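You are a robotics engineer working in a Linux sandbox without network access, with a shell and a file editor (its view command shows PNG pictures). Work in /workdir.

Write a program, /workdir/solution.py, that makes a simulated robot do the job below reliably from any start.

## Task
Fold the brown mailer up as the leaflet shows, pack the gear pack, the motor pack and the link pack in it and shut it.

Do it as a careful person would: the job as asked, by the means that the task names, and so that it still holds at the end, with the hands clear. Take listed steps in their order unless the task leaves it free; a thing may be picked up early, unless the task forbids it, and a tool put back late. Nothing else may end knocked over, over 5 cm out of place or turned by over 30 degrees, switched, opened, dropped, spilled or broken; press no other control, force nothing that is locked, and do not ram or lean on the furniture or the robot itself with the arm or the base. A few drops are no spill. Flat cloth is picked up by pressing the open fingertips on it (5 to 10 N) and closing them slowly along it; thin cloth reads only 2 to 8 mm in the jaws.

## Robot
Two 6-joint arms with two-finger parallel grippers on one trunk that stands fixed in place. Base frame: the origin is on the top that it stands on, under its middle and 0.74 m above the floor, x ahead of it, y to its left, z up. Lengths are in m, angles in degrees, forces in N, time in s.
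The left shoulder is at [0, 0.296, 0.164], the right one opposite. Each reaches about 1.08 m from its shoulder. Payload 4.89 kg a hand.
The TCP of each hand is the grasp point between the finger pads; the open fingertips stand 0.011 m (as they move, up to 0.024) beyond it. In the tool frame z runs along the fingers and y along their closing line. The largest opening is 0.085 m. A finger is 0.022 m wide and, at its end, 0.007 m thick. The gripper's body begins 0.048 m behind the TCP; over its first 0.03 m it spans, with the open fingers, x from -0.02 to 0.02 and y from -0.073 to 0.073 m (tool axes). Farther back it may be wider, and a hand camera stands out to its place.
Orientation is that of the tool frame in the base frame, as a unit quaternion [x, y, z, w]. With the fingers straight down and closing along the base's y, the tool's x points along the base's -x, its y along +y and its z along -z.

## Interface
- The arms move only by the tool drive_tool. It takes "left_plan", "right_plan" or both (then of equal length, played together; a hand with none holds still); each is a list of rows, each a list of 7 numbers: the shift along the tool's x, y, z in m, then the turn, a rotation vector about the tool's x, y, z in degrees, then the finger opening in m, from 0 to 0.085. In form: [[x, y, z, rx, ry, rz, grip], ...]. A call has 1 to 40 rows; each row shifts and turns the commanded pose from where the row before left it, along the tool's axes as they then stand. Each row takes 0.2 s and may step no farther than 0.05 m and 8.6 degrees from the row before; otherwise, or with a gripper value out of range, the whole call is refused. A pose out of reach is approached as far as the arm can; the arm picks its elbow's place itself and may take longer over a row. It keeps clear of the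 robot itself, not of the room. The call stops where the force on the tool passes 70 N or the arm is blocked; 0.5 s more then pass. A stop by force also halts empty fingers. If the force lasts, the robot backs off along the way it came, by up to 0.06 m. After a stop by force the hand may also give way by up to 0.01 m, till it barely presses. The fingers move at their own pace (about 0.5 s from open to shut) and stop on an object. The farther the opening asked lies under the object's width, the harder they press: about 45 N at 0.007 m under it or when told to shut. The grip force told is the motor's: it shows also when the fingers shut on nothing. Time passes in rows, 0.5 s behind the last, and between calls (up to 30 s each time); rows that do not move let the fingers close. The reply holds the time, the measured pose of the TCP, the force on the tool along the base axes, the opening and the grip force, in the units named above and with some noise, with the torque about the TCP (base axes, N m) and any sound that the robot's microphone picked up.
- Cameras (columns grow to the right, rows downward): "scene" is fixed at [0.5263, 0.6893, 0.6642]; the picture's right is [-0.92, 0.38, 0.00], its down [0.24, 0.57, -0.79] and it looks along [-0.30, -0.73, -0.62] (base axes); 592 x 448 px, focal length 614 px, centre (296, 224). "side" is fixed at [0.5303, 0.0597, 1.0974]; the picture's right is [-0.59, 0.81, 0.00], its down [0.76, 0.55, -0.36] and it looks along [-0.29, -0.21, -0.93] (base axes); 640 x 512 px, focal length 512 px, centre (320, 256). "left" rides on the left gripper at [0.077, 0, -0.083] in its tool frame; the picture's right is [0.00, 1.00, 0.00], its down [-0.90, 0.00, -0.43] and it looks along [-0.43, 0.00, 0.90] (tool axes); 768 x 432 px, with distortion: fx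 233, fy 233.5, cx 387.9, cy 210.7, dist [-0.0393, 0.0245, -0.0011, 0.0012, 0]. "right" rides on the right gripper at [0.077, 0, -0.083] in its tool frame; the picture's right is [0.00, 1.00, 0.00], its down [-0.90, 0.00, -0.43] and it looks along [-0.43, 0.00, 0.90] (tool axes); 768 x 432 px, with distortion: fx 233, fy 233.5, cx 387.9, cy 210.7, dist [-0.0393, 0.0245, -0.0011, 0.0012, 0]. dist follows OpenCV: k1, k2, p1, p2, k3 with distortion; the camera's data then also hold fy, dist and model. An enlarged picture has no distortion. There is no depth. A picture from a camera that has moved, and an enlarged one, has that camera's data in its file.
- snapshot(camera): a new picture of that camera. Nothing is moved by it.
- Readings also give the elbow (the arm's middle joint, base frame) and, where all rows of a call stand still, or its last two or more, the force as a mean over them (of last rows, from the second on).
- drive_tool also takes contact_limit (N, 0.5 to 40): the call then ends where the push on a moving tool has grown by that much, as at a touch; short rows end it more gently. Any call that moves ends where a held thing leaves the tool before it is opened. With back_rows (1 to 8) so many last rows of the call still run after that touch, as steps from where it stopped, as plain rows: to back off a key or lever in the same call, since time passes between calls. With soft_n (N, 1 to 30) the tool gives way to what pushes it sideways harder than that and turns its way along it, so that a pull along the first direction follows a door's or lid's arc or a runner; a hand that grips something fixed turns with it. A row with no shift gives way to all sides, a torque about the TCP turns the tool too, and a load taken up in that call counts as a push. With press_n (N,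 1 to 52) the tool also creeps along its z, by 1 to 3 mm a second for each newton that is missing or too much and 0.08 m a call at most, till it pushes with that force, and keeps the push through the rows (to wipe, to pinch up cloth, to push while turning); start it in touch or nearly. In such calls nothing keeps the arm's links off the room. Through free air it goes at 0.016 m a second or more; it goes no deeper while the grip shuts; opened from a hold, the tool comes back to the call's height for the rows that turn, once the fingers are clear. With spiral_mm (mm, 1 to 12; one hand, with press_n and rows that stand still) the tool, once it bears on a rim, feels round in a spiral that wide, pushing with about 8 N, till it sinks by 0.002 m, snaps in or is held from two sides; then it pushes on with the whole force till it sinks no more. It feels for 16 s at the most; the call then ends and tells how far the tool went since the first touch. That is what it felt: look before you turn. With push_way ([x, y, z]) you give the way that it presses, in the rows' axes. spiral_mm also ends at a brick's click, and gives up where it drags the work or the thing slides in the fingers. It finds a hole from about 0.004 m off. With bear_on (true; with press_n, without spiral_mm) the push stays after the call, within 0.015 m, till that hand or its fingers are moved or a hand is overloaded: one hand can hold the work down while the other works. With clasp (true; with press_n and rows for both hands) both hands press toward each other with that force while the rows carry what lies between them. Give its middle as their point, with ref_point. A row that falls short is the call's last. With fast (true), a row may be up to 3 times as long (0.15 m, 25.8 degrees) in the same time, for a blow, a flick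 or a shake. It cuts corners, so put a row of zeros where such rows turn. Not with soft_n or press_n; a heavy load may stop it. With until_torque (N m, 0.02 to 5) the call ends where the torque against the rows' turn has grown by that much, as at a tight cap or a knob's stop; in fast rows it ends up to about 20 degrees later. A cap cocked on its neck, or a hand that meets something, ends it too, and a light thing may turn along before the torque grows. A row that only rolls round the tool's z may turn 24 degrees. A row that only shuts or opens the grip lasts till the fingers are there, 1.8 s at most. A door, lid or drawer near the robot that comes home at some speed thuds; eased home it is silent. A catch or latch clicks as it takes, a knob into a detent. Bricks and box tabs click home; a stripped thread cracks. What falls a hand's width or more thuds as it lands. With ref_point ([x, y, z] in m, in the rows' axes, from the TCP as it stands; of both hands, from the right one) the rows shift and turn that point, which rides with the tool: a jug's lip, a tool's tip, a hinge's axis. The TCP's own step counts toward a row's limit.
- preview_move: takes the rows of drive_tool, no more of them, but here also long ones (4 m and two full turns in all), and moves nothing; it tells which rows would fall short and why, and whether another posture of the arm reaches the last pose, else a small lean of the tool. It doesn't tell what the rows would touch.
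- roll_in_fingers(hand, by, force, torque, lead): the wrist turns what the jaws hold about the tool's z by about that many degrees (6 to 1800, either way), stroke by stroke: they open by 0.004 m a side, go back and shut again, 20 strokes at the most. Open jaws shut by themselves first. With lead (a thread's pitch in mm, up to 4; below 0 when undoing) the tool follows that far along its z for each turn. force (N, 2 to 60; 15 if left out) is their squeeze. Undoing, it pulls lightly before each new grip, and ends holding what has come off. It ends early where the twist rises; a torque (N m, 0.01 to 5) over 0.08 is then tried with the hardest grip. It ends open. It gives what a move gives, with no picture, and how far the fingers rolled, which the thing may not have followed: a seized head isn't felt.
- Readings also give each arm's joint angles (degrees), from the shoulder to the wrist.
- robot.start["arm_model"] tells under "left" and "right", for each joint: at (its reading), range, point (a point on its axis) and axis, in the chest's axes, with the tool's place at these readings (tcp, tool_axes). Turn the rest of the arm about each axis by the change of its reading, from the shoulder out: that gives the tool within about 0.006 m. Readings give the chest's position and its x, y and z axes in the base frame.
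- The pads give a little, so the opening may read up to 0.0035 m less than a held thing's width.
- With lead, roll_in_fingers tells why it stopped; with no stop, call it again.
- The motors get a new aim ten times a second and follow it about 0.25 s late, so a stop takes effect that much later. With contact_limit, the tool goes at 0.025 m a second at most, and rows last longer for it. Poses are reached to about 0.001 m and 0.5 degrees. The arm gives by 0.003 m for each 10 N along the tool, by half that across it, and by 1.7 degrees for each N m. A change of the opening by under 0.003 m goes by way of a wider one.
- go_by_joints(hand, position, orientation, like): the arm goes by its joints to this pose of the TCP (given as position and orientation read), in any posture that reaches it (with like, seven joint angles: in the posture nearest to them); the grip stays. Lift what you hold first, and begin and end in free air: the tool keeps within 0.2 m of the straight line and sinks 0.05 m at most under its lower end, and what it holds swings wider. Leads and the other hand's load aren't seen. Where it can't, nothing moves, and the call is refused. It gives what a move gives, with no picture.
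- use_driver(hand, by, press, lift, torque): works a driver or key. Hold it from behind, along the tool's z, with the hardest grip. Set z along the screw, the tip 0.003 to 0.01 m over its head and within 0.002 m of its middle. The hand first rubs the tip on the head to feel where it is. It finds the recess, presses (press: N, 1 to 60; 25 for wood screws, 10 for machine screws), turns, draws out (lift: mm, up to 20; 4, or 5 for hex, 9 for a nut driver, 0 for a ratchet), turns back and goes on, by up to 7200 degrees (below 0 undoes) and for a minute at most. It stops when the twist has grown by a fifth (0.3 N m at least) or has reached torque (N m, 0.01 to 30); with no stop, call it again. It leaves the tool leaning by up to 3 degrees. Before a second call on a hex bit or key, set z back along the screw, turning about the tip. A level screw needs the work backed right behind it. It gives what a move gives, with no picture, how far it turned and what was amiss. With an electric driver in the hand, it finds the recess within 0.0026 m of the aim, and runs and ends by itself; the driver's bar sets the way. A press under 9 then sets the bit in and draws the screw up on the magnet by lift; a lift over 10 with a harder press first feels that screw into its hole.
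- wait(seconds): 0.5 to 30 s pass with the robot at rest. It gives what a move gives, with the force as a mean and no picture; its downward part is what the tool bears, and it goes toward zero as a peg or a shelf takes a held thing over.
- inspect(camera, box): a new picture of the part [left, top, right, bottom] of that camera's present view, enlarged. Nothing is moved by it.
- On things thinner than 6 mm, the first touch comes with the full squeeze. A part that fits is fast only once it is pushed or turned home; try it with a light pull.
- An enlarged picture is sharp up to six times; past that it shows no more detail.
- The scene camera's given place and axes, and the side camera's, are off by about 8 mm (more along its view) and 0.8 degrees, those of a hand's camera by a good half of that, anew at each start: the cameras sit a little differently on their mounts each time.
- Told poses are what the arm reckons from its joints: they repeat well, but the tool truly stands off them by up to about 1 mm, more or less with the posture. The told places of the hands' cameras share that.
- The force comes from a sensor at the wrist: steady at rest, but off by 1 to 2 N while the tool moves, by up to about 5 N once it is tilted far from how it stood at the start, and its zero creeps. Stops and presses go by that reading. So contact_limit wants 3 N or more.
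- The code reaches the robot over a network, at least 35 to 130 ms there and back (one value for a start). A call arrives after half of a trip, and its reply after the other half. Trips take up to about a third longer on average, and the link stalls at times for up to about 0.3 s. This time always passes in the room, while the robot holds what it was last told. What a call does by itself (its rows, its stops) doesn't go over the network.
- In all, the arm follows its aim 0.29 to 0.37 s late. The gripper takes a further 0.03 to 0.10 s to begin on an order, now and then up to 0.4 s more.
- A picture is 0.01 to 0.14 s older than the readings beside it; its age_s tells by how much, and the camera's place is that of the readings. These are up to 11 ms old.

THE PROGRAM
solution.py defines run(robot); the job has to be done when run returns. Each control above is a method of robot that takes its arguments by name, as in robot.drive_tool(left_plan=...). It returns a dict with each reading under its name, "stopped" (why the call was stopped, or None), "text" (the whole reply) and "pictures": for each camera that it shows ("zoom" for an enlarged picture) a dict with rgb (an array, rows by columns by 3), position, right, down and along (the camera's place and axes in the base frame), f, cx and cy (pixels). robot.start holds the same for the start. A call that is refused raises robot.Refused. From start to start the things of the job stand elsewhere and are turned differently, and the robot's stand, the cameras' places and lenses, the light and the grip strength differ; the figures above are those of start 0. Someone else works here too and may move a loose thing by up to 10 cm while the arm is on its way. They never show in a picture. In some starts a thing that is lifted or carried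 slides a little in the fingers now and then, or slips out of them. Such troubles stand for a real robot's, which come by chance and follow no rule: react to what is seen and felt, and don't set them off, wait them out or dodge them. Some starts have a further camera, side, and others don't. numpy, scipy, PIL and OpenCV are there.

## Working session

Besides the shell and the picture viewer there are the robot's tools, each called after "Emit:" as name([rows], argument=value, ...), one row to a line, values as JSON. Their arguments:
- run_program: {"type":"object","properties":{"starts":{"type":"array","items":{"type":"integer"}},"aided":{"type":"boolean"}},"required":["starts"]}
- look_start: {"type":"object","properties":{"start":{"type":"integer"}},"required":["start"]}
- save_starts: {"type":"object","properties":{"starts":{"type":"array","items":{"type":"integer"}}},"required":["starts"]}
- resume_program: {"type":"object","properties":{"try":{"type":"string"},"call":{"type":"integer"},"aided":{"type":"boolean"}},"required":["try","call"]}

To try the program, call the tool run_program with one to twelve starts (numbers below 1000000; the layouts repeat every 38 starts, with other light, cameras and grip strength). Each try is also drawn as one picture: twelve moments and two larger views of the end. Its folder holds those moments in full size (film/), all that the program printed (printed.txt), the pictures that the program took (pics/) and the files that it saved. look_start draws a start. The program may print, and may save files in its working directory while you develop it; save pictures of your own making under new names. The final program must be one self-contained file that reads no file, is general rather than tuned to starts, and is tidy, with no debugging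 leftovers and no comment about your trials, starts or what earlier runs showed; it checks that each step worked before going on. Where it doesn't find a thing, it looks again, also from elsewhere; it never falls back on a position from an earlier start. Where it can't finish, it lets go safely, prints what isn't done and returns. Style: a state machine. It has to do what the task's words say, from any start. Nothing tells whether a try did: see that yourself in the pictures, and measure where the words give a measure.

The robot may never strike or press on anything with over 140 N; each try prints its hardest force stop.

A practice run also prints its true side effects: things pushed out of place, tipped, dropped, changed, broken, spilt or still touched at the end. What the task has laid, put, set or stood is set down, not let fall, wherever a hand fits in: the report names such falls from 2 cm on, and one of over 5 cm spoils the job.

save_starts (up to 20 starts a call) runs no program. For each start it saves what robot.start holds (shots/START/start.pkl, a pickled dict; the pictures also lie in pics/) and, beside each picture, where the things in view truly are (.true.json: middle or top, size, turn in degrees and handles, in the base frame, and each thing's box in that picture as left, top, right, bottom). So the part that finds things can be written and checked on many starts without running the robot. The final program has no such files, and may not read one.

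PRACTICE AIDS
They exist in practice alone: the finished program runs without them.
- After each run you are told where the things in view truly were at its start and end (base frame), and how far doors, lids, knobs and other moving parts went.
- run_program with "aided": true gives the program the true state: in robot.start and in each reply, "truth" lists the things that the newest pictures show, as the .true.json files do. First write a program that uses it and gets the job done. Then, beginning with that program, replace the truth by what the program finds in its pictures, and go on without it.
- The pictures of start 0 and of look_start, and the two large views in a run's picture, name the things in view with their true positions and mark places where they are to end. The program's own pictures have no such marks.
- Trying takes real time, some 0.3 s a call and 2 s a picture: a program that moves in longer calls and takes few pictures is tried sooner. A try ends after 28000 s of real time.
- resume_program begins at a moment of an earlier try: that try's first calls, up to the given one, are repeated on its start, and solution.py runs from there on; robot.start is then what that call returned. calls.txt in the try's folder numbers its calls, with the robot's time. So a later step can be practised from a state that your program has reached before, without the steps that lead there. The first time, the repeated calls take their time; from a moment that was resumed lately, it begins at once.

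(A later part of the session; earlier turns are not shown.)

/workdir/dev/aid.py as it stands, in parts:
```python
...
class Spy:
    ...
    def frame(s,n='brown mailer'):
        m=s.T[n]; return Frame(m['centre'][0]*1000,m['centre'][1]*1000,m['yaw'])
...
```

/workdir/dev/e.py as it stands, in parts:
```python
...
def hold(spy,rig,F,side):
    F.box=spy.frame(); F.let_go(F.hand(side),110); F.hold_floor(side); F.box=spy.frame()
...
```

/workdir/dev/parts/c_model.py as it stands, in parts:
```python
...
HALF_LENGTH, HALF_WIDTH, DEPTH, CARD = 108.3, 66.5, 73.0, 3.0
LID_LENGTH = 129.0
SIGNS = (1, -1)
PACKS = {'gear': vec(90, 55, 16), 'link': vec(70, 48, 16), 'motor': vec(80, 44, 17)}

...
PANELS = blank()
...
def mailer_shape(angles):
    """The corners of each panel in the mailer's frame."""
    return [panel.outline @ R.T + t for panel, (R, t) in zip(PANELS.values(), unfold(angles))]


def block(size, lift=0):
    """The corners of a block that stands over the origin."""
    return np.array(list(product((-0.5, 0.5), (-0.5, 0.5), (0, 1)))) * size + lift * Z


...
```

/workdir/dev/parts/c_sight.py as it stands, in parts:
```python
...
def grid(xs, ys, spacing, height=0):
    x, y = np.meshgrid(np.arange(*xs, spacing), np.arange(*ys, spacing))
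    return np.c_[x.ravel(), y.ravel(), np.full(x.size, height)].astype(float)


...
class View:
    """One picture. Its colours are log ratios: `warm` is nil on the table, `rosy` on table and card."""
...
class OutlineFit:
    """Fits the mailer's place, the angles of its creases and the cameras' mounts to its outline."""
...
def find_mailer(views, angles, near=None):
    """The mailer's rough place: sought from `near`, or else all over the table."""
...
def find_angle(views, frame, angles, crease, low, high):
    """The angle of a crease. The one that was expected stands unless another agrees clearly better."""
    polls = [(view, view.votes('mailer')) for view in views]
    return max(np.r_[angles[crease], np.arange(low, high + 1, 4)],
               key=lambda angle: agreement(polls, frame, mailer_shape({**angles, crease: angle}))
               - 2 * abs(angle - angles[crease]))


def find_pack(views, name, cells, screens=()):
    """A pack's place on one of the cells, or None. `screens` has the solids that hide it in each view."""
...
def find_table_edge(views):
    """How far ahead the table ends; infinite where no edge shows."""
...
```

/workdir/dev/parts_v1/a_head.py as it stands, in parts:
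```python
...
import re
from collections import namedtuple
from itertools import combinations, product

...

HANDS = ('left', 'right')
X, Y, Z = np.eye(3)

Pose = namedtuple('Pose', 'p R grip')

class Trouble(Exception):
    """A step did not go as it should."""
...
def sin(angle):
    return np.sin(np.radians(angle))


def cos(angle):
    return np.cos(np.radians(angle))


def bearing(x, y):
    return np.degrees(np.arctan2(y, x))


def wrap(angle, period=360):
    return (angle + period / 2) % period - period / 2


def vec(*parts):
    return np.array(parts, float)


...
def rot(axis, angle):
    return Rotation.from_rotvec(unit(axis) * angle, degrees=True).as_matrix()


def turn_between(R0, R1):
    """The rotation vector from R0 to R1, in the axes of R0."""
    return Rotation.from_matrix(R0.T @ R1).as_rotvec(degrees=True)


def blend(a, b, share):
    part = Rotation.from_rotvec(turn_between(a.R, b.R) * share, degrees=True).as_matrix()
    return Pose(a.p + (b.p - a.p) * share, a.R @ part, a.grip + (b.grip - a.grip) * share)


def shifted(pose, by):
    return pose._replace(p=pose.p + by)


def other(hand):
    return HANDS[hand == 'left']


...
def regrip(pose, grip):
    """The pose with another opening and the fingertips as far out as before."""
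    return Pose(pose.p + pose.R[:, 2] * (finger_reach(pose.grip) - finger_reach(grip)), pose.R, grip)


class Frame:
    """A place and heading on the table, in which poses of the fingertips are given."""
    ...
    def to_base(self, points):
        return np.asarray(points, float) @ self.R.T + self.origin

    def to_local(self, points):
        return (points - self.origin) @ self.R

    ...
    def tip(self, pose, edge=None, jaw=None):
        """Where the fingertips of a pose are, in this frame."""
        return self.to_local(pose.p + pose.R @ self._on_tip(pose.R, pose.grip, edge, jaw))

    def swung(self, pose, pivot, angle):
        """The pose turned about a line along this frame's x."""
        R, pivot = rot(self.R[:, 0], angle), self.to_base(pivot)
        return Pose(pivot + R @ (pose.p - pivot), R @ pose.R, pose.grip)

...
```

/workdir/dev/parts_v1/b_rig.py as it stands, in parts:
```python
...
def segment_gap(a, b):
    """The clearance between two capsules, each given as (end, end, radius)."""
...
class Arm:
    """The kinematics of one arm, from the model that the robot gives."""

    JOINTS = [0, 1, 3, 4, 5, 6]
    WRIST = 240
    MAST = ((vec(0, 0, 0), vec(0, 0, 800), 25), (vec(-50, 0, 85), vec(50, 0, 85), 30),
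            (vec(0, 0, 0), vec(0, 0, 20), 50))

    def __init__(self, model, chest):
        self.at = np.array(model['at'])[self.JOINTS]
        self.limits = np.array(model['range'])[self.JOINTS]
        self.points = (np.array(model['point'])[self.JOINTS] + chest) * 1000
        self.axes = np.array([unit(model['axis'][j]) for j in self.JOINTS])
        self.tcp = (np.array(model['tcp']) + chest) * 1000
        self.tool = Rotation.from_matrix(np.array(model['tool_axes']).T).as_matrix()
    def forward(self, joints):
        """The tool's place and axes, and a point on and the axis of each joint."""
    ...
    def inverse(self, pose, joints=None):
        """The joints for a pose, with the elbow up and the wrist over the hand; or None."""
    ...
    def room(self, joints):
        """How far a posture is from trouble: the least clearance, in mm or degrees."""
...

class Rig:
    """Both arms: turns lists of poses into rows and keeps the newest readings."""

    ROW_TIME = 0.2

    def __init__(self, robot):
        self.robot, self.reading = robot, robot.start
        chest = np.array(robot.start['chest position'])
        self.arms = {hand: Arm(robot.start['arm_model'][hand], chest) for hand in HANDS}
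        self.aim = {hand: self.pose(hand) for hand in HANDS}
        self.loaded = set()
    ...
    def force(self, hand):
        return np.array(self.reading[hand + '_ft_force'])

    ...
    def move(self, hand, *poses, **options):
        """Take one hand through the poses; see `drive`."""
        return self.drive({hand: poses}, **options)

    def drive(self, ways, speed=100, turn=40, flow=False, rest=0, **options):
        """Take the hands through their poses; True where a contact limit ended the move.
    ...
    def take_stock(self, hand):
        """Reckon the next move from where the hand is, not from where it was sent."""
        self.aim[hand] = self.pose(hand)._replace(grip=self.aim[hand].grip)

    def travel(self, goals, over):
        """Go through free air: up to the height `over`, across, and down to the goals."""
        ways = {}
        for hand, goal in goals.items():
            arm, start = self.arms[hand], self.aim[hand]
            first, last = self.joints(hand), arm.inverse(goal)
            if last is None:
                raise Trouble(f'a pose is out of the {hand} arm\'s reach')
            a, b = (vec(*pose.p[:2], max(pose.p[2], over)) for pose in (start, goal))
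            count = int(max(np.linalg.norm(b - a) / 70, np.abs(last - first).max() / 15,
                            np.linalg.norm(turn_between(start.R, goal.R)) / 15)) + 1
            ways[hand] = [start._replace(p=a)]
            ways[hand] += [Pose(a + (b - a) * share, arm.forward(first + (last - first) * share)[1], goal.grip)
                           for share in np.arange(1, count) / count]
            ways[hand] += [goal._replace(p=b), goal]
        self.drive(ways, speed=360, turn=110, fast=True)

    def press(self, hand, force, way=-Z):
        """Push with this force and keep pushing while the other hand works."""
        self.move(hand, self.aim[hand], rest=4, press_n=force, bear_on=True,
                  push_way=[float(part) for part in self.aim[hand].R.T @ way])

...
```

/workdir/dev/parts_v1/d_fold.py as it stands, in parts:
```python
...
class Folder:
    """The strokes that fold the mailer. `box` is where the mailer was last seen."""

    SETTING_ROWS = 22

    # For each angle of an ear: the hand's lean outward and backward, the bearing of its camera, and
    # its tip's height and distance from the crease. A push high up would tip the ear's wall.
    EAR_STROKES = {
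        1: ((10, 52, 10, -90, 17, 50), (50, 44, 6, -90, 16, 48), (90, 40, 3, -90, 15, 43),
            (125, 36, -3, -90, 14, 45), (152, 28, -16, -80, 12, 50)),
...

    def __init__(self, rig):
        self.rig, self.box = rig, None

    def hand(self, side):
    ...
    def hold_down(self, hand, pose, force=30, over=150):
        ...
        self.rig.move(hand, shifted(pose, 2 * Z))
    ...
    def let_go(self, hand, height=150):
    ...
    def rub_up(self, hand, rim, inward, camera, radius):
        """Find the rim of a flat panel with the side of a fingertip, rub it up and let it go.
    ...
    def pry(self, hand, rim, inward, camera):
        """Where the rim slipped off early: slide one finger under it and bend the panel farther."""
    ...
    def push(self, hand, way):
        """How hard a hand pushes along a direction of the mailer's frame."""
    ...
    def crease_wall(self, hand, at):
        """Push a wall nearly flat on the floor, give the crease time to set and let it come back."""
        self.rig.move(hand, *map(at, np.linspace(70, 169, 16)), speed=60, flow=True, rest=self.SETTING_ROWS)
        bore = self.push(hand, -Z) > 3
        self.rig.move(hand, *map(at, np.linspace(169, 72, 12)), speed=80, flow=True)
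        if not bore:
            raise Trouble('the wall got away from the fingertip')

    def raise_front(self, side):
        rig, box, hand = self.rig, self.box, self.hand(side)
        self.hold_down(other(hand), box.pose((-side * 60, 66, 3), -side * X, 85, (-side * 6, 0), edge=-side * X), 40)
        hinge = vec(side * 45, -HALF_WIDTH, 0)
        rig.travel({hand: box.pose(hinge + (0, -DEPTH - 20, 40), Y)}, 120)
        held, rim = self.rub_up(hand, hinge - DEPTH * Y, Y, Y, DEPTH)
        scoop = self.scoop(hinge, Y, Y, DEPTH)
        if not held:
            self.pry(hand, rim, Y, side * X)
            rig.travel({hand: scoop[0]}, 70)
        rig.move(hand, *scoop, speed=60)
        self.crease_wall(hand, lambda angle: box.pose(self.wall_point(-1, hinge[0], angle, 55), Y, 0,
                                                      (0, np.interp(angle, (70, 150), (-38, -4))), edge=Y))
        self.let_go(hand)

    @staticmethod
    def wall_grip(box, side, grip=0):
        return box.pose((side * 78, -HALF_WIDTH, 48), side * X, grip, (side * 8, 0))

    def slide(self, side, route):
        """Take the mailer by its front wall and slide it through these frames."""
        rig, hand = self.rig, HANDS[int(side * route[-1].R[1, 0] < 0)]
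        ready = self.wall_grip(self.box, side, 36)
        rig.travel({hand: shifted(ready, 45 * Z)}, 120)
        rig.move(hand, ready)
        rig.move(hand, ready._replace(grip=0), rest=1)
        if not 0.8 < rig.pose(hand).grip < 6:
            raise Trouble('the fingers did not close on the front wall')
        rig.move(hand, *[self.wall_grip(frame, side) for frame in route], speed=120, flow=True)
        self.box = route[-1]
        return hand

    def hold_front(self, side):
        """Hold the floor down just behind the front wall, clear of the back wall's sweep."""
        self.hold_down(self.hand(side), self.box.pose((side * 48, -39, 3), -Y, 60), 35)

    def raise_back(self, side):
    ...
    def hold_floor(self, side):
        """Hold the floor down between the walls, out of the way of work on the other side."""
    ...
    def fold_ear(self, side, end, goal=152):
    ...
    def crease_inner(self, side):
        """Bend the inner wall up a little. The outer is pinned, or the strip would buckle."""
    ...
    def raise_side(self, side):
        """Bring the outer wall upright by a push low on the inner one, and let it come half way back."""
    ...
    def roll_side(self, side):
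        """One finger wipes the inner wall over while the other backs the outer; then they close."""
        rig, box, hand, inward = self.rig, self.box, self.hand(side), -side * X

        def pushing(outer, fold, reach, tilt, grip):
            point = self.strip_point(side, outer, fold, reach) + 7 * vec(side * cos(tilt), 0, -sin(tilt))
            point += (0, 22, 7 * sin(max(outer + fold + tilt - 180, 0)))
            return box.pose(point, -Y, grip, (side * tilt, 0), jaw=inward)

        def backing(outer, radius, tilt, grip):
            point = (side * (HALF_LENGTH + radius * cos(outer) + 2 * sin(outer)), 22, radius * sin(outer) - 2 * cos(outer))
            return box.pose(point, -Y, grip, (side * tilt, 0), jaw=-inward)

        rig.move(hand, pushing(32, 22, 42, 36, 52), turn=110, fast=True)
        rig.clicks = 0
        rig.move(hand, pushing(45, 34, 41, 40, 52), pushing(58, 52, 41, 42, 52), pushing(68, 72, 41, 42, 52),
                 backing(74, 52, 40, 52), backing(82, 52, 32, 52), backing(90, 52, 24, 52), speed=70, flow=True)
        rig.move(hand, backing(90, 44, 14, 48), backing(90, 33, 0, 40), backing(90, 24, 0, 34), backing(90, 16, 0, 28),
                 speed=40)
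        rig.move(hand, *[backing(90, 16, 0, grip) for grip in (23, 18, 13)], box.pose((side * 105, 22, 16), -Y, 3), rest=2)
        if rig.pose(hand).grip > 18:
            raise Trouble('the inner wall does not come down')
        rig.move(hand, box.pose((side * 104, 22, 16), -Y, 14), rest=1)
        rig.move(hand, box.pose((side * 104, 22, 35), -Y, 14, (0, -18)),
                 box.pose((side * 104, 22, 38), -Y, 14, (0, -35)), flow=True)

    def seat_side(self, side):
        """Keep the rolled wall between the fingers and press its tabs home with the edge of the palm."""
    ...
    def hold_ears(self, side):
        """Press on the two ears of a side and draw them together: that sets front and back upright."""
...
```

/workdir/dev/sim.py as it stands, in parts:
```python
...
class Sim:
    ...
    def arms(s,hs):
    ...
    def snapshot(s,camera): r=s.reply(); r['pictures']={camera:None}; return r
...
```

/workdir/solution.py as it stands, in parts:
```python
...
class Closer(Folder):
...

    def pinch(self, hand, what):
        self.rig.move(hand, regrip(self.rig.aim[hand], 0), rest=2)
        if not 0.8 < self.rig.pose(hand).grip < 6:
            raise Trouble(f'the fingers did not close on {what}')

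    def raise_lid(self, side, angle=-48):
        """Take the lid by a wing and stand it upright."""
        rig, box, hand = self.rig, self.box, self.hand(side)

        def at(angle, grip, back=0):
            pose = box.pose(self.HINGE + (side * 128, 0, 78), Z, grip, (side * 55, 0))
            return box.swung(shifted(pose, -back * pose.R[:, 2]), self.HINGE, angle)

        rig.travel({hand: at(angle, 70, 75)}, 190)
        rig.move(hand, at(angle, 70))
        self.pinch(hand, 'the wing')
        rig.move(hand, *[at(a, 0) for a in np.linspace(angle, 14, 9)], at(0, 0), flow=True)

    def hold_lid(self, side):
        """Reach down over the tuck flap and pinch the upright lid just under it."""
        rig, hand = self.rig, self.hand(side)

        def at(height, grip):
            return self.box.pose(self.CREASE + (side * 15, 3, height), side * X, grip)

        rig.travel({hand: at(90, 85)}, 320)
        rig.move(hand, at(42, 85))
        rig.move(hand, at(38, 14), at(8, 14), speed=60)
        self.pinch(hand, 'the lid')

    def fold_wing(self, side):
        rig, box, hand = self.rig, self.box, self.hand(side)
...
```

```bash
cd /workdir && cat >> dev/parts/c_sight.py <<'E'
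class Eyes:
    """Takes the pictures and keeps what they showed: the mailer's place and angles, the packs, the table."""

    # Where the left hand looks from: x, y, z and the bearing of its camera. The right hand mirrors it.
    SURVEY = ((430, 230, 280, 5), (300, 190, 250, 90), (330, 190, 220, 180))
    SEARCH = ((330, 330, 260, 180), (210, 170, 240, 135), (370, 480, 250, 150), (430, 230, 280, 5))

    def __init__(self, rig):
        self.rig, self.cameras = rig, defaultdict(Camera)
        self.views, self.box, self.edge = [], None, np.inf
        self.angles, self.packs = dict.fromkeys(PANELS, 0), {}

    def look(self, *names):
        return [View(self.rig.robot.snapshot(camera=name)['pictures'][name], self.cameras[name],
                     self.rig.pose(name) if name in HANDS else None) for name in names]

    def look_from(self, x, y, z, camera, hands=HANDS, middle=0):
        self.rig.travel({hand: ROOM.pose((x, middle + FLANK[hand] * y, z), (cos(camera), FLANK[hand] * sin(camera), 0), 85)
                         for hand in hands}, z)
        return self.look(*hands)

    def survey(self):
        """Find everything. The flat blank, seen from several sides, also tells how the cameras sit."""
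        self.views = views = [view for place in self.SURVEY for view in self.look_from(*place)]
        fit = OutlineFit(views, find_mailer(views, self.angles), self.angles, {}, [self.cameras[hand] for hand in HANDS])
        if fit.share < 0.8:
            self.cameras.clear()
            raise Trouble('the pictures do not agree on where the mailer lies')
        self.box, self.edge = fit.frame, find_table_edge(views)
        self.packs = {name: find_pack(views, name, self.table()) for name in PACKS}

    def table(self):
        return grid((-80, min(self.edge, 520)), (-660, 660), 5)

    def watch(self, *creases, hands=HANDS):
        """Look at the mailer from above. Each of `creases` has been moved: (name, expected, least, most)."""
        x, y, _ = self.box.origin
        self.views = views = self.look_from(max(x, 300) - 30, 180, 220, 90, hands, np.clip(y, -60, 60))
        self.angles.update((name, expected) for name, expected, _, _ in creases)
        for name, _, least, most in creases:
            self.angles[name] = find_angle(views, self.box, self.angles, name, least, most)
        slack = {name: 6 for name, angle in self.angles.items()
                 if name != 'floor' and not (name[0] in STRIP and angle in (0, 90))}
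        fit = OutlineFit(views, self.box, self.angles, slack)
        if fit.share < 0.75:
            again = OutlineFit(views, find_mailer(views, self.angles, self.box), self.angles, slack)
            fit = max(fit, again, key=lambda fit: fit.share)
        if fit.share < 0.45:
            raise Trouble('the mailer does not look as it should')
        self.box, self.angles = fit.frame, fit.angles

    def search(self, name):
        """Find a pack on the table, from one place after another."""
        fixed = [camera for camera in self.rig.robot.start['pictures'] if camera not in HANDS]
        rounds = chain((self.look_from(*place) for place in self.SEARCH), map(self.look, fixed))
        for view in chain.from_iterable(rounds):
            self.packs[name] = find_pack([view], name, self.table())
            if self.packs[name]:
                return
        raise Trouble(f'the {name} pack is not in sight')

    def packed(self, name):
        """Where the last pictures of the mailer show a pack in it, or None."""
        walls = dict(zip(PANELS, mailer_shape(self.angles)))
        screens = []
        for view in self.views:
            x, y, _ = self.box.to_local(view.position)
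            near = [(wall, side) for wall in STRIP for side in SIGNS if side * x > 100]
            near += [('wall', end) for end in SIGNS if end * y > HALF_WIDTH]
            screens.append([self.box.to_base(walls[wall]) for wall in near])
        return find_pack(self.views, name, self.box.to_base(grid((-96, 100), (-60, 64), 4, CARD)), screens)


E
python3 - <<'E'
import re
p='/workdir/dev/parts/a_head.py'; s=open(p).read()
s=s.replace("from collections import namedtuple\nfrom itertools import combinations, product","from collections import defaultdict, namedtuple\nfrom enum import Enum\nfrom functools import partial\nfrom itertools import chain, product")
s=s.replace("HANDS = ('left', 'right')\n","HANDS = ('left', 'right')\nFLANK = {'left': 1, 'right': -1}\nSIGNS = (1, -1)\n")
s=s.rstrip('\n')+"\n\n\nROOM = Frame(0, 0, 0)\n\n\n"
s=s.replace('''    def swung(self, pose, pivot, angle):
        """The pose turned about a line along this frame's x."""
        R, pivot = rot(self.R[:, 0], angle), self.to_base(pivot)''','''    def swung(self, pose, pivot, angle, axis=X):
        """The pose turned about a line in this frame."""
        R, pivot = rot(self.R @ axis, angle), self.to_base(pivot)''')
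open(p,'w').write(s)
p='/workdir/dev/parts/c_model.py'; s=open(p).read()
s=s.replace("SIGNS = (1, -1)\n","STRIP = ('outer', 'ridge', 'inner')\n")
open(p,'w').write(s)
p='/workdir/dev/parts/b_rig.py'; s=open(p).read()
a=s.index("    def travel(self"); b=s.index("    def press(self")
s=s[:a]+'''    def travel(self, goals, over):
        """Go through free air: up to the height `over`, across, and down to the goals."""
        ways = {}
        for hand, goal in goals.items():
            a, b = (shifted(pose, max(over - pose.p[2], 0) * Z) for pose in (self.aim[hand], goal))
            way = self.arms[hand].crossing(a, b, self.joints(hand))
            ways[hand] = [a, *[pose._replace(grip=goal.grip) for pose in way], b, goal]
        if self.loaded & set(goals):
            self.drive(ways, speed=180)
        else:
            self.drive(ways, speed=360, turn=110, fast=True)

'''+s[b:]
s=s.replace('''

class Rig:''','''
    def crossing(self, a, b, joints):
        """Poses between two others: on a straight line, or round the arm's foot where that is in the way."""
        first, last = self.inverse(a, joints), self.inverse(b)
        if first is None or last is None:
            raise Trouble('a pose is out of reach')
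        count = int(max(np.linalg.norm(b.p - a.p) / 70, np.abs(last - first).max() / 15,
                        np.linalg.norm(turn_between(a.R, b.R)) / 15)) + 1
        straight, swung, roomy = [], [], True
        for share in np.arange(1, count) / count:
            joints = first + (last - first) * share
            p, R, _, _ = self.forward(joints)
            straight.append(Pose(a.p + (b.p - a.p) * share, R, 0))
            swung.append(Pose(vec(*p[:2], max(p[2], straight[-1].p[2])), R, 0))
            roomy = roomy and self.room(self.inverse(straight[-1], joints)) > min(self.ROOM, self.room(joints) - 2)
        return straight if roomy else swung


class Rig:''',1).replace("    WRIST = 240\n","    WRIST = 240\n    ROOM = 27\n")
open(p,'w').write(s)

p='/workdir/dev/parts/d_fold.py'; s=open(p).read()
s=s.replace('''    """The strokes that fold the mailer. `box` is where the mailer was last seen."""''','''    """The strokes that fold the mailer."""''')
s=s.replace('''    def __init__(self, rig):
        self.rig, self.box = rig, None
''','''    def __init__(self, rig, eyes):
        self.rig, self.eyes = rig, eyes

    @property
    def box(self):
        return self.eyes.box
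''')
s=s.replace('''        bore = self.push(hand, -Z) > 3
        self.rig.move(hand, *map(at, np.linspace(169, 72, 12)), speed=80, flow=True)
        if not bore:
            raise Trouble('the wall got away from the fingertip')
''','''        self.rig.move(hand, *map(at, np.linspace(169, 72, 12)), speed=80, flow=True)
''')
a=s.index("    def raise_front(self"); b=s.index("        rig.move(hand, *scoop, speed=60)")
s=s[:a]+'''    def hold_back(self, side):
        """Hold the flat blank down astride the back wall's crease, clear of the front wall's sweep."""
        self.hold_down(self.hand(side), self.box.pose((side * 60, 66, 3), side * X, 85, (side * 6, 0), edge=side * X), 40)

    def raise_front(self, side):
        rig, box, hand = self.rig, self.box, self.hand(side)
        hinge = vec(side * 45, -HALF_WIDTH, 0)
        scoop, rim = self.scoop(hinge, Y, Y, DEPTH), hinge - DEPTH * Y
        rig.travel({hand: box.pose(rim + (0, -25, 40), Y)}, 120)
        raised = self.eyes.angles['wall', -1] > 18
        if self.eyes.angles['wall', -1] < 6:
            raised, rim = self.rub_up(hand, rim, Y, Y, DEPTH)
        if not raised:
            self.pry(hand, rim, Y, side * X)
            rig.travel({hand: scoop[0]}, 70)
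'''+s[b:]
a=s.index("    @staticmethod\n    def wall_grip"); b=s.index("    def hold_front")
s=s[:a]+'''    def pinch(self, hand, what):
        self.rig.move(hand, regrip(self.rig.aim[hand], 0), rest=2)
        if not 0.8 < self.rig.pose(hand).grip < 6:
            raise Trouble(f'the fingers did not close on {what}')

    def route(self):
        """The frames by which the mailer gets to where it is folded: lid outward, over the table's edge."""
        goal, pivot = Frame(min(325, self.eyes.edge - 72), 0, -90), vec(0, 57, 0)
        start, end, turn = self.box.to_base(pivot), goal.to_base(pivot), (goal.yaw - self.box.yaw + 60) % 360 - 60
        course = [(start + (end - start) * share, self.box.yaw) for share in np.linspace(0, 1, 8)]
        course += [(end, self.box.yaw + turn * share) for share in np.linspace(0, 1, 31)[1:]]
        return [Frame(*(centre - rot(Z, yaw) @ pivot)[:2], yaw) for centre, yaw in course]

    def slide(self):
        """Take the mailer by its front wall and slide it along its route. The right hand keeps hold."""
        def at(box, grip=0):
            return box.pose((78 - 28 * (self.eyes.angles['ear', 1, -1] > 30), -HALF_WIDTH, 48), X, grip, (8, 0))

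        route = self.route()
        self.rig.travel({'right': shifted(at(self.box, 36), 45 * Z)}, 130)
        self.rig.move('right', at(self.box, 36))
        self.pinch('right', 'the front wall')
        self.rig.move('right', *map(at, route), speed=120, flow=True)
        self.eyes.box = route[-1]

    def release(self, hand, grip=30, height=150):
        self.rig.take_stock(hand)
        self.rig.move(hand, self.rig.aim[hand]._replace(grip=grip))
        self.let_go(hand, height)

'''+s[b:]
s=s.replace('''        rig.move(hand, pushing(32, 22, 42, 36, 52), turn=110, fast=True)
''','''        rig.travel({hand: pushing(24, 14, 60, 36, 52)}, 170)
        rig.move(hand, pushing(32, 22, 42, 36, 52))
''') if 0 else s.replace('''        rig.move(hand, pushing(32, 22, 42, 36, 52), turn=110, fast=True)
''','''        rig.travel({hand: box.pose((side * 215, 22, 66), side * X, 0, (side * 24, 0))}, 170)
        rig.move(hand, pushing(32, 22, 42, 36, 52), turn=110, fast=True)
''')
s=s.rstrip('\n')+'''

    def hold_ridge(self, side):
        self.hold_down(self.hand(side), self.box.pose((side * 105, 0, 76), side * X, 60), 32)

    def leave_side(self, side):
        hand = self.hand(side)
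        self.rig.take_stock(hand)
        aim = self.rig.aim[hand]
        self.rig.move(hand, shifted(aim, 6 * Z)._replace(grip=15), shifted(aim, 12 * Z)._replace(grip=26), speed=20)
        self.let_go(hand, 170)


'''
open(p,'w').write(s)
E
cat > dev/parts/e_lid.py <<'E'
# ---------------------------------------------------------------- the lid

class Closer(Folder):
    """The strokes that shut the mailer. Here the lid's angle is 0 upright and 90 level."""

    @property
    def hinge(self):
        wall = self.eyes.angles['wall', 1]
        return vec(0, HALF_WIDTH + DEPTH * cos(wall), CARD / 2 + DEPTH * sin(wall))

    @property
    def lid(self):
        return self.eyes.angles['wall', 1] + self.eyes.angles['lid'] - 90

    def raise_lid(self, side):
        """Take the lid by a wing and stand it upright."""
        rig, box, hand = self.rig, self.box, self.hand(side)

        def at(angle, grip, back=0):
            pose = box.pose(self.hinge + (side * 128, 0, 78), Z, grip, (side * 55, 0))
            return box.swung(shifted(pose, -back * pose.R[:, 2]), self.hinge, angle)

        rig.travel({hand: at(self.lid, 70, 75)}, 190)
        rig.move(hand, at(self.lid, 70))
        self.pinch(hand, 'the wing')
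        rig.move(hand, *[at(angle, 0) for angle in np.linspace(self.lid, 22, 9)], flow=True, rest=10)
        rig.move(hand, at(10, 0), at(0, 0), at(0, 40), at(0, 40, 70))

    def on_tuck(self, side, lean, lid, tuck, reach, grip):
        """The pose with the fingers astride the tuck flap, their tips `reach` from its crease."""
        crease = self.hinge + LID_LENGTH * Z
        pose = self.box.pose(crease + (side * 15, 0, reach), side * X, grip, (side * lean, 0))
        return self.box.swung(self.box.swung(pose, crease, tuck), self.hinge, lid)

    def hold_lid(self, side, lean=0, reach=10):
        """Reach down over the tuck flap, pinch it and hold the lid upright by it."""
        rig, hand, at = self.rig, self.hand(side), partial(self.on_tuck, side, lean)
        rig.travel({hand: at(self.lid, 0, 92, 85)}, 320)
        rig.move(hand, at(self.lid, 0, 42, 85))
        rig.move(hand, at(self.lid, 0, 38, 14), at(self.lid, 0, reach, 14), at(0, 0, reach, 14), speed=60)
        self.pinch(hand, 'the tuck flap')

    def fold_wing(self, side):
        rig, box, hand = self.rig, self.box, self.hand(side)

        def at(angle, radius=50):
            point = self.hinge + (side * (97 + radius * cos(angle)), -radius * sin(angle), 82)
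            pose = box.pose(point, -Y, 0, (side * 42, np.interp(angle, (0, 160), (18, -22))))
            face = box.R @ (side * sin(angle), cos(angle), 0)
            return shifted(pose, face * (1.5 + np.abs(face @ pose.R) @ (11, 7, 0)))

        rig.travel({hand: at(-25, 100)}, 190)
        rig.move(hand, at(-25))
        rig.move(hand, *map(at, np.linspace(-20, 162, 20)), speed=70, flow=True, rest=self.SETTING_ROWS)
        rig.move(hand, *map(at, np.linspace(155, 70, 8)), at(55, 100), flow=True)

    def back_stop(self, side):
        """Set a fingertip behind the back wall, so that the mailer cannot dodge the other hand."""
        rig, hand = self.rig, self.hand(side)

        def at(x, y, z):
            return self.box.pose((side * x, y, z), side * X, 0, (0, 75), edge=-Y)

        rig.move(hand, self.box.pose((side * 230, 120, 150), vec(side, -1, 0), 0, (side * 20, 35)), at(170, 110, 70),
                 speed=250, turn=90, fast=True, flow=True)
        rig.move(hand, at(0, 95, 60), speed=200)
        rig.move(hand, at(0, self.hinge[1] + 2, 60), speed=30)

    def leave_back(self, side):
        """Bring a hand that lies nearly level out from behind the mailer."""
        rig, box, hand = self.rig, self.box, self.hand(side)
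        rig.take_stock(hand)
        x, y, z = box.tip(rig.aim[hand])
        clear = shifted(rig.aim[hand], box.R @ (0, max(40, 130 - y + 70 * (self.lid < -20)), 0))
        rig.move(hand, clear, shifted(clear, box.R @ (side * 250 - x, 0, 0)), speed=200)
        rig.move(hand, box.pose((side * 280, 150, 110), side * X, 0, (0, 35)), speed=300, turn=100, fast=True)

    def fold_tuck(self, side):
        """Turn the tuck flap down. It keeps enough spring to hold the lid shut."""
        rig, hand, at = self.rig, self.hand(side), partial(self.on_tuck, side, 20)
        self.hold_lid(side, 20, 36)
        rig.move(hand, *[at(-0.36 * tuck, tuck, 36, 0) for tuck in np.linspace(8, 116, 12)], flow=True, rest=8)
        rig.move(hand, *[at(72 - tuck, tuck, 36, 0) for tuck in np.linspace(108, 64, 7)], flow=True)
        rig.move(hand, at(8, 64, 36, 30), at(8, 64, 85, 30))

    def shut(self, side):
        """One finger pushes the lid down while the other steers the tuck flap in behind the front wall."""
        rig, box, hand = self.rig, self.box, self.hand(side)

        def on_lid(lid, reach=92):
            return self.hinge + rot(X, lid) @ (0, 1.5, reach)

        def pushing(lid, tilt, grip, reach=92):
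            return box.pose(on_lid(lid, reach), side * X, grip, (0, tilt), jaw=Y)

        def astride(lid, tuck, reach):
            span = self.hinge + rot(X, lid) @ (LID_LENGTH * Z + rot(X, tuck) @ (0, 1.5, reach)) - on_lid(lid)
            return pushing(lid, bearing(-span[1], span[2]), np.linalg.norm(span))

        rig.travel({hand: pushing(-22, 42, 74)}, 290)
        rig.move(hand, pushing(-5, 42, 74), astride(16, 64, 42), astride(26, 76, 42), astride(35, 90, 40),
                 astride(42, 105, 38), astride(50, 116, 34), astride(60, 119, 30), astride(68, 114, 26),
                 astride(74, 104, 20), speed=35, flow=True)
        rig.move(hand, *[pushing(lid, 0, 44, 98) for lid in (78, 82, 86, 90.5)], speed=30, flow=True,
                 rest=self.SETTING_ROWS)
        self.let_go(hand)


E
cat > dev/parts/f_packs.py <<'E'
# ---------------------------------------------------------------- the packs

class Grasp(namedtuple('Grasp', 'hand camera tilt width')):
    """A hold on a pack. `camera` is in the pack's frame, and the wrist leans toward it by `tilt`."""

    def pose(self, place):
        return place.pose((0, 0, 2 + 11 * abs(sin(self.tilt))), self.camera, self.width, self.tilt * self.camera[:2])

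    def hover(self, place):
        pose = self.pose(place)
        return shifted(pose, 35 * Z - 60 * pose.R[:, 2])._replace(grip=85)

    def fingers(self, place):
        """The points on the table that the open fingers reach out to."""
        return place.to_base([along * self.camera + finger * (self.width / 2 + 20) * np.cross(Z, self.camera)
                              for along in (-14, 14) for finger in SIGNS])

    @property
    def fits_in(self):
        """Whether the hand can go into the mailer with this hold."""
        return abs(self.tilt) <= 20 and self.camera[0] != 0


class Clearance:
    """How far points on the table are from the nearest of some solids."""

    def __init__(self, solids):
        free = np.ones((600, 600), np.uint8)
        for solid in solids:
            cv2.fillConvexPoly(free, cv2.convexHull(self.cells(solid)), 0)
        self.gap = 3 * cv2.distanceTransform(free, cv2.DIST_L2, 5)

    @staticmethod
    def cells(points):
        return np.clip(points[:, :2] / 3 + 300.5, 0, 599).astype(np.int32)

    def __call__(self, points):
        return self.gap[tuple(self.cells(points).T[::-1])].min()


class Packer:
    """Picks packs up and sets them down, on the table or in the mailer."""

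    CARRY_HEIGHT = 135
    # The outer packs lie this far from the mailer's middle: inside the wings, with finger room beside the third.
    BERTHS = {'gear': 58.5, 'link': -62}

    def __init__(self, rig, eyes):
        self.rig, self.eyes = rig, eyes
        self.held = None
        self.rests = {hand: ROOM.pose((390, FLANK[hand] * 420, 260), -X, 85) for hand in HANDS}
        self.resting = {hand: arm.links(arm.inverse(self.rests[hand])) for hand, arm in rig.arms.items()}

    def reaches(self, grasp, place):
        arm, hover, joints = self.rig.arms[grasp.hand], grasp.hover(place), None
        for pose in (grasp.pose(place), hover, shifted(hover, max(self.CARRY_HEIGHT - hover.p[2], 0) * Z)):
            joints = arm.inverse(pose, joints)
            if arm.room(joints) < arm.ROOM:
                return False
            links = arm.links(joints)
            if links[8][0][2] < 40 or min(segment_gap(a, b) for a in links[2:]
                                          for b in self.resting[other(grasp.hand)]) < arm.ROOM:
                return False
        return True

    def neighbours(self, name):
        return [place.to_base(block(PACKS[pack])) for pack, place in self.eyes.packs.items() if place and pack != name]

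    def grasps(self, name, place):
        """The holds that reach a pack, the more upright ones and those of the nearer hand first."""
        length, width, _ = PACKS[name]
        holds = [Grasp(hand, sign * camera, tilt, across) for camera, across in ((X, width), (Y, length))
                 for hand, sign, tilt in product(HANDS, SIGNS, range(-60, 61, 10)) if across < 75]
        holds.sort(key=lambda hold: abs(hold.tilt + 2) + 45 * (hold.width > width)
                   + 25 * (FLANK[hold.hand] * place.origin[1] < 0))
        free = Clearance(self.neighbours(name) + [self.eyes.box.to_base(panel) for panel in mailer_shape(self.eyes.angles)
                                                  if panel[:, 2].max() > 8])
        return (hold for hold in holds if free(hold.fingers(place)) > 0 and self.reaches(hold, place))

    def parking(self, name, place, solids):
        """A hold on a pack, and a place for it on the table that is clear of the solids."""
        free, corners = Clearance(solids + self.neighbours(name)), block(PACKS[name])
        spots = [Frame(x, y, yaw) for x, y, _ in grid((150, min(self.eyes.edge, 460) - 30), (-450, 451), 25)
                 for yaw in range(0, 360, 45)]
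        spots = [spot for spot in spots if free(spot.to_base(corners)) > 24
                 and np.all(np.abs(spot.to_base(corners)[:, :2]) < (min(self.eyes.edge, 460) - 15, 480))]
        spots.sort(key=lambda spot: np.linalg.norm(spot.origin - place.origin) / 3
                   - min(np.hypot(spot.origin[0] - 60, abs(spot.origin[1]) - 420), 330)
                   - min(free(spot.to_base(corners)), 50))
        for grasp in self.grasps(name, place):
            for spot in [spot for spot in spots if free(grasp.fingers(spot)) > 6][:60]:
                if self.reaches(grasp, spot):
                    return grasp, spot
        raise Trouble(f'there is no way to move the {name} pack')

    def approach(self, name, grasp):
        """Look at a pack from close by; False if it no longer lies where it was."""
        rig, eyes, before = self.rig, self.eyes, self.eyes.packs[name]
        rig.travel({other(grasp.hand): self.rests[other(grasp.hand)]}, 200)
        rig.travel({grasp.hand: grasp.hover(before)}, self.CARRY_HEIGHT)
        place = eyes.packs[name] = find_pack(eyes.look(grasp.hand), name, eyes.table())
        return bool(place) and np.linalg.norm(place.origin - before.origin) < 12 and abs(self.align(name, before)) < 10

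    def align(self, name, before):
        """Give a pack's frame the heading that is nearer to an earlier one; how far it has turned since."""
        place = self.eyes.packs[name]
        turn = wrap(place.yaw - before.yaw, 180)
        self.eyes.packs[name] = Frame(*place.origin[:2], before.yaw + turn)
        return turn

    def pick(self, name, grasp):
        rig, hand, place = self.rig, grasp.hand, self.eyes.packs[name]
        pose = grasp.pose(place)._replace(grip=min(grasp.width + 20, 85))
        self.eyes.packs[name] = None
        rig.move(hand, blend(pose, grasp.hover(place), 0.3)._replace(grip=pose.grip), speed=150)
        blocked = rig.move(hand, pose, speed=25, contact_limit=8)
        if not blocked:
            rig.move(hand, pose._replace(grip=grasp.width - 7), rest=1)
        if blocked or abs(rig.pose(hand).grip - grasp.width + 1) > 3.5:
            rig.move(hand, rig.aim[hand]._replace(grip=pose.grip), grasp.hover(place)._replace(grip=pose.grip))
            raise Trouble(f'the fingers did not close on the {name} pack')
        self.held = grasp, place
        rig.loaded.add(hand)
        rig.move(hand, shifted(rig.aim[hand], 12 * Z), grasp.hover(place)._replace(grip=rig.aim[hand].grip))

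    def set_down(self, pose, clear):
        """Lower the pack till it touches, and open the fingers by `clear` on each side."""
        rig, grasp = self.rig, self.held[0]
        hand, pose = grasp.hand, pose._replace(grip=rig.aim[grasp.hand].grip)
        rig.move(hand, shifted(pose, 26 * Z), speed=70)
        if rig.pose(hand).grip < grasp.width - 4.5:
            raise Trouble('the pack has slipped out of the fingers')
        rig.move(hand, shifted(pose, -2 * Z), speed=15, contact_limit=4)
        rig.loaded.clear()
        self.held = None
        rig.move(hand, shifted(rig.aim[hand], 0.5 * Z)._replace(grip=min(grasp.width + 2 * clear, 85)), rest=1)

    def put(self, spot):
        rig, grasp = self.rig, self.held[0]
        hand, hover = grasp.hand, grasp.hover(spot)
        rig.travel({hand: hover._replace(grip=rig.aim[hand].grip)}, self.CARRY_HEIGHT)
        self.set_down(grasp.pose(spot), 7)
        rig.move(hand, shifted(rig.aim[hand], 12 * Z), hover._replace(grip=rig.aim[hand].grip))

    def stow(self, x):
        """Lay the pack across the mailer. Near a side wall the hand leans inward to clear that."""
        rig, box, grasp = self.rig, self.eyes.box, self.held[0]
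        hand, side = grasp.hand, np.sign(x) * (abs(x) > 30)
        pose = shifted(grasp._replace(camera=-Y).pose(box), box.R @ (x, 5, CARD))
        pose = box.swung(pose, (x - side * grasp.width / 2, 0, CARD), -17 * side, Y)
        rig.travel({hand: shifted(pose, 95 * Z)._replace(grip=rig.aim[hand].grip)}, self.CARRY_HEIGHT)
        self.set_down(pose, 4 if side else 3)
        rig.move(hand, shifted(rig.aim[hand], 110 * Z))


E
cat > dev/parts/g_job.py <<'E'
# ---------------------------------------------------------------- the job

class State(Enum):
    SURVEY = 'finding the mailer and the packs'
    FRONT_WALL = 'raising the front wall'
    BACK_WALL = 'raising the back wall'
    RIGHT_EARS = 'folding the right ears in'
    LEFT_EARS = 'folding the left ears in'
    LEFT_OUTER = 'raising the left side wall'
    RIGHT_OUTER = 'raising the right side wall'
    RIGHT_INNER = 'rolling the right inner wall over'
    LEFT_INNER = 'rolling the left inner wall over'
    GEAR = 'packing the gear pack'
    LINK = 'packing the link pack'
    MOTOR = 'packing the motor pack'
    RIGHT_WING = 'folding the right wing in'
    LEFT_WING = 'folding the left wing in'
    SHUT = 'tucking the lid in'
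    DONE = 'done'


class Job:
    """Each state does one step and checks it. Success leads to the next state, trouble to another try."""

    TRIES = 4

    def __init__(self, robot):
        self.rig = Rig(robot)
        self.eyes = Eyes(self.rig)
        self.folder = Closer(self.rig, self.eyes)
        self.packer = Packer(self.rig, self.eyes)
        self.states = {
            State.SURVEY: (self.eyes.survey, State.FRONT_WALL),
            State.FRONT_WALL: (self.front_wall, State.BACK_WALL),
            State.BACK_WALL: (self.back_wall, State.RIGHT_EARS),
            State.RIGHT_EARS: (partial(self.ears, 1), State.LEFT_EARS),
            State.LEFT_EARS: (partial(self.ears, -1), State.LEFT_OUTER),
            State.LEFT_OUTER: (partial(self.outer_wall, -1), State.RIGHT_OUTER),
            State.RIGHT_OUTER: (partial(self.outer_wall, 1), State.RIGHT_INNER),
            State.RIGHT_INNER: (partial(self.inner_wall, 1), State.LEFT_INNER),
            State.LEFT_INNER: (partial(self.inner_wall, -1), State.GEAR),
            State.GEAR: (partial(self.pack, 'gear'), State.LINK),
            State.LINK: (partial(self.pack, 'link'), State.MOTOR),
            State.MOTOR: (partial(self.pack, 'motor'), State.RIGHT_WING),
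            State.RIGHT_WING: (partial(self.wing, 1), State.LEFT_WING),
            State.LEFT_WING: (partial(self.wing, -1), State.SHUT),
            State.SHUT: (self.shut, State.DONE)}

    def run(self, state=State.SURVEY):
        failures = 0
        while state is not State.DONE:
            step, following = self.states[state]
            try:
                if failures and self.eyes.box:
                    self.eyes.watch()
                step()
                state, failures = following, 0
            except Trouble as trouble:
                print(f'Trouble with {state.value}: {trouble}')
                failures += 1
                self.withdraw()
                if failures == self.TRIES:
                    left = list(State)[list(State).index(state):-1]
                    print('Not done:', ', '.join(state.value for state in left))
                    return
        print('The mailer is folded, packed and shut.')

    def withdraw(self):
        """Set down what is held, let go of the mailer and lift both hands clear."""
        rig, folder, packer = self.rig, self.folder, self.packer
        if packer.held:
            grasp, place = packer.held
            if rig.pose(grasp.hand).grip > grasp.width - 4.5:
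                with suppress(Trouble):
                    packer.put(place)
            packer.held = None
            rig.loaded.clear()
        for hand in sorted(HANDS, key=lambda hand: rig.force(hand)[2]):
            pose = rig.pose(hand)
            with suppress(Trouble):
                if pose.R[0, 2] < -0.8 and self.eyes.box.tip(pose)[1] > 0 and pose.p[2] < 130:
                    folder.leave_back(-FLANK[hand])
                folder.release(hand, min(pose.grip + 14, 85), 220)

    def require(self, crease, least, what):
        if self.eyes.angles[crease] < least:
            raise Trouble(f'{what} stands at only {self.eyes.angles[crease]:.0f} degrees')

    def clear_way(self):
        """Park the packs that the mailer or the hands would run into."""
        eyes, packer, route = self.eyes, self.packer, self.folder.route()
        swept = [frame.to_base(panel) for frame in route for panel in mailer_shape({('wall', -1): 90})]
        swept += [eyes.box.to_base(panel) for panel in mailer_shape({})] + [route[-1].to_base(block((630, 120, 0)))]
        free, moved = Clearance(swept), False
        for name, size in PACKS.items():
            for _ in range(self.TRIES):
                if not eyes.packs[name]:
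                    eyes.search(name)
                if free(eyes.packs[name].to_base(block(size))) > 10:
                    break
                moved = True
                self.park(name, swept)
            else:
                raise Trouble(f'the {name} pack is still in the way')
        return moved

    def park(self, name, solids):
        grasp, spot = self.packer.parking(name, self.eyes.packs[name], solids)
        if self.packer.approach(name, grasp):
            self.packer.pick(name, grasp)
            self.packer.put(spot)
            self.eyes.packs[name] = find_pack(self.eyes.look(grasp.hand), name, self.eyes.table())

    def front_wall(self):
        eyes, folder = self.eyes, self.folder
        self.clear_way()
        eyes.watch()
        side = -1 if eyes.box.origin[1] * eyes.box.R[1, 0] > 60 else 1
        folder.hold_back(-side)
        folder.raise_front(side)
        folder.let_go(folder.hand(-side))
        eyes.watch((('wall', -1), 90, 0, 120), *[(('ear', side, -1), -35, -60, 10) for side in SIGNS])
        self.require(('wall', -1), 80, 'the front wall')

    def back_wall(self):
        eyes, folder = self.eyes, self.folder
        folder.slide()
        eyes.watch(hands=['left'])
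        folder.hold_front(-1)
        folder.release('right')
        folder.raise_back(1)
        eyes.watch((('wall', 1), 82, 0, 100), ('lid', -40, -70, 0), hands=['right'])
        self.require(('wall', 1), 70, 'the back wall')

    def ears(self, side):
        eyes, folder = self.eyes, self.folder
        folder.let_go(folder.hand(-side), 110)
        folder.hold_floor(-side)
        for end in (-1, 1):
            if eyes.angles['ear', side, end] < 50:
                folder.fold_ear(side, end)
        folder.let_go(folder.hand(-side))
        eyes.watch(*[(('ear', side, end), 85, -50, 100) for end in SIGNS])
        for end in SIGNS:
            self.require(('ear', side, end), 50, 'an ear')

    def outer_wall(self, side):
        eyes, folder, holder = self.eyes, self.folder, self.folder.hand(-side)
        folder.crease_inner(side)
        folder.let_go(holder, 110)
        folder.hold_floor(-side)
        folder.raise_side(side)
        folder.let_go(holder)
        eyes.angles['ridge', side] = 8
        eyes.watch((('outer', side), 40, 0, 70), (('inner', side), 25, 0, 60))
        self.require(('outer', side), 20, 'the side wall')

    def inner_wall(self, side):
        eyes, folder = self.eyes, self.folder
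        if eyes.angles['inner', -side] == 90:
            folder.hold_ridge(-side)
        else:
            folder.hold_ears(-side)
        folder.roll_side(side)
        folder.let_go(folder.hand(-side), 170)
        folder.seat_side(side)
        folder.leave_side(side)
        eyes.angles.update({(wall, side): 90 for wall in STRIP} | {('ear', side, end): 90 for end in SIGNS})
        eyes.watch((('outer', side), 90, 20, 70))
        self.require(('outer', side), 90, 'the side wall')

    def pack(self, name):
        eyes, packer = self.eyes, self.packer
        x = packer.BERTHS.get(name, -3.5)
        for _ in range(self.TRIES):
            if eyes.packed(name):
                return
            if not eyes.packs[name]:
                eyes.search(name)
            grasp = next((grasp for grasp in packer.grasps(name, eyes.packs[name]) if grasp.fits_in), None)
            if not grasp:
                self.park(name, [eyes.box.to_base(block((400, 340, 0)))])
            elif packer.approach(name, grasp):
                packer.pick(name, grasp)
                packer.stow(x)
                eyes.watch()
        if not eyes.packed(name):
            raise Trouble(f'the {name} pack is not in the mailer')

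    def wing(self, side):
        eyes, folder = self.eyes, self.folder
        if folder.lid < -22:
            folder.raise_lid(side)
            eyes.watch(('lid', -3, -60, 30))
            self.require('lid', -22, 'the lid')
        folder.hold_lid(-side)
        folder.fold_wing(side)
        folder.release(folder.hand(-side), 40, 320)
        eyes.watch(('lid', 0, -30, 30), (('wing', side), 92, 0, 120))
        self.require(('wing', side), 80, 'the wing')

    def shut(self):
        eyes, folder = self.eyes, self.folder
        folder.back_stop(-1)
        if eyes.angles['tuck'] < 40:
            folder.fold_tuck(1)
        folder.shut(1)
        folder.leave_back(-1)
        eyes.angles['tuck'] = 90
        eyes.watch(('lid', 92, 0, 90), ('tuck', 90, 40, 90))
        self.require('lid', 85, 'the lid')
        self.require('tuck', 80, 'the tuck flap')


E
cat > dev/parts/z_run.py <<'E'
def run(robot):
    Job(robot).run()
E
sed -i 's/^from enum import Enum/from contextlib import suppress\nfrom enum import Enum/' dev/parts/a_head.py; dev/build; sed -n 134,162p dev/sim.py | cut -c1-250; sed -n 183,275p dev/sim.py | cut -c1-250
```

```text
1536 solution.py
    def save(s,f): pickle.dump((s.d.qpos,s.d.qvel,s.d.ctrl,s.d.time,s.m.qpos_spring,s.m.jnt_stiffness,s.hi,s.lo,s.cmd,s.g,s.gq,s.bear,s.lock,{h:a.q for h,a in s.arm.items()}),open(f,'wb'))
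    def load(s,f):
        s.d.qpos[:],s.d.qvel[:],s.d.ctrl[:],s.d.time,s.m.qpos_spring[:],s.m.jnt_stiffness[:],s.hi,s.lo,s.cmd,s.g,s.gq,s.bear,s.lock,q=pickle.load(open(f,'rb'))
        for h in q: s.arm[h].q=q[h]; s.qr[h]=[q[h].copy(),q[h].copy()]
        mujoco.mj_forward(s.m,s.d); s.tick(); s.start=s.reply()
    def pose(s,h): return s.d.xpos[s.bid[h]].copy(),s.d.xmat[s.bid[h]].reshape(3,3).copy()
    def tick(s):
        for i,h in enumerate(s.H):
            p,R=s.pose(h); P,Q=s.cmd[h]; e=P-p; z=R[:,2]
            F=6667*e-3333*z*(z@e); E=Q@R.T; M=33.7*0.5*np.array([E[2,1]-E[1,2],E[0,2]-E[2,0],E[1,0]-E[0,1]])
            s.d.xfrc_applied[s.bid[h],:3]=F; s.d.xfrc_applied[s.bid[h],3:]=M; s.F[h]=-(F-300*s.d.qvel[s.va[h]:s.va[h]+3]); s.M[h]=-M
            s.gq[h]+=min(max((s.g[h] if s.g[h]>0 else -.007)-s.gq[h],-.00085),.00085); s.d.ctrl[i]=g2q(s.gq[h])
        mujoco.mj_step(s.m,s.d,5)
        q=s.d.qpos[s.qa]; y=np.radians(9); r=s.m.qpos_spring[s.qa]; b=np.radians(8); s.m.qpos_spring[s.qa]=r+(np.clip(r,np.minimum(.6*(q-y),q-b),np.maximum(.6*(q+y),q+b))-r)*.005/.6
        for n in('left','right'):
            k=s.names.index(n+' outer wall')
            if n not in s.lock and q[k+1]+q[k+2]>2.9:
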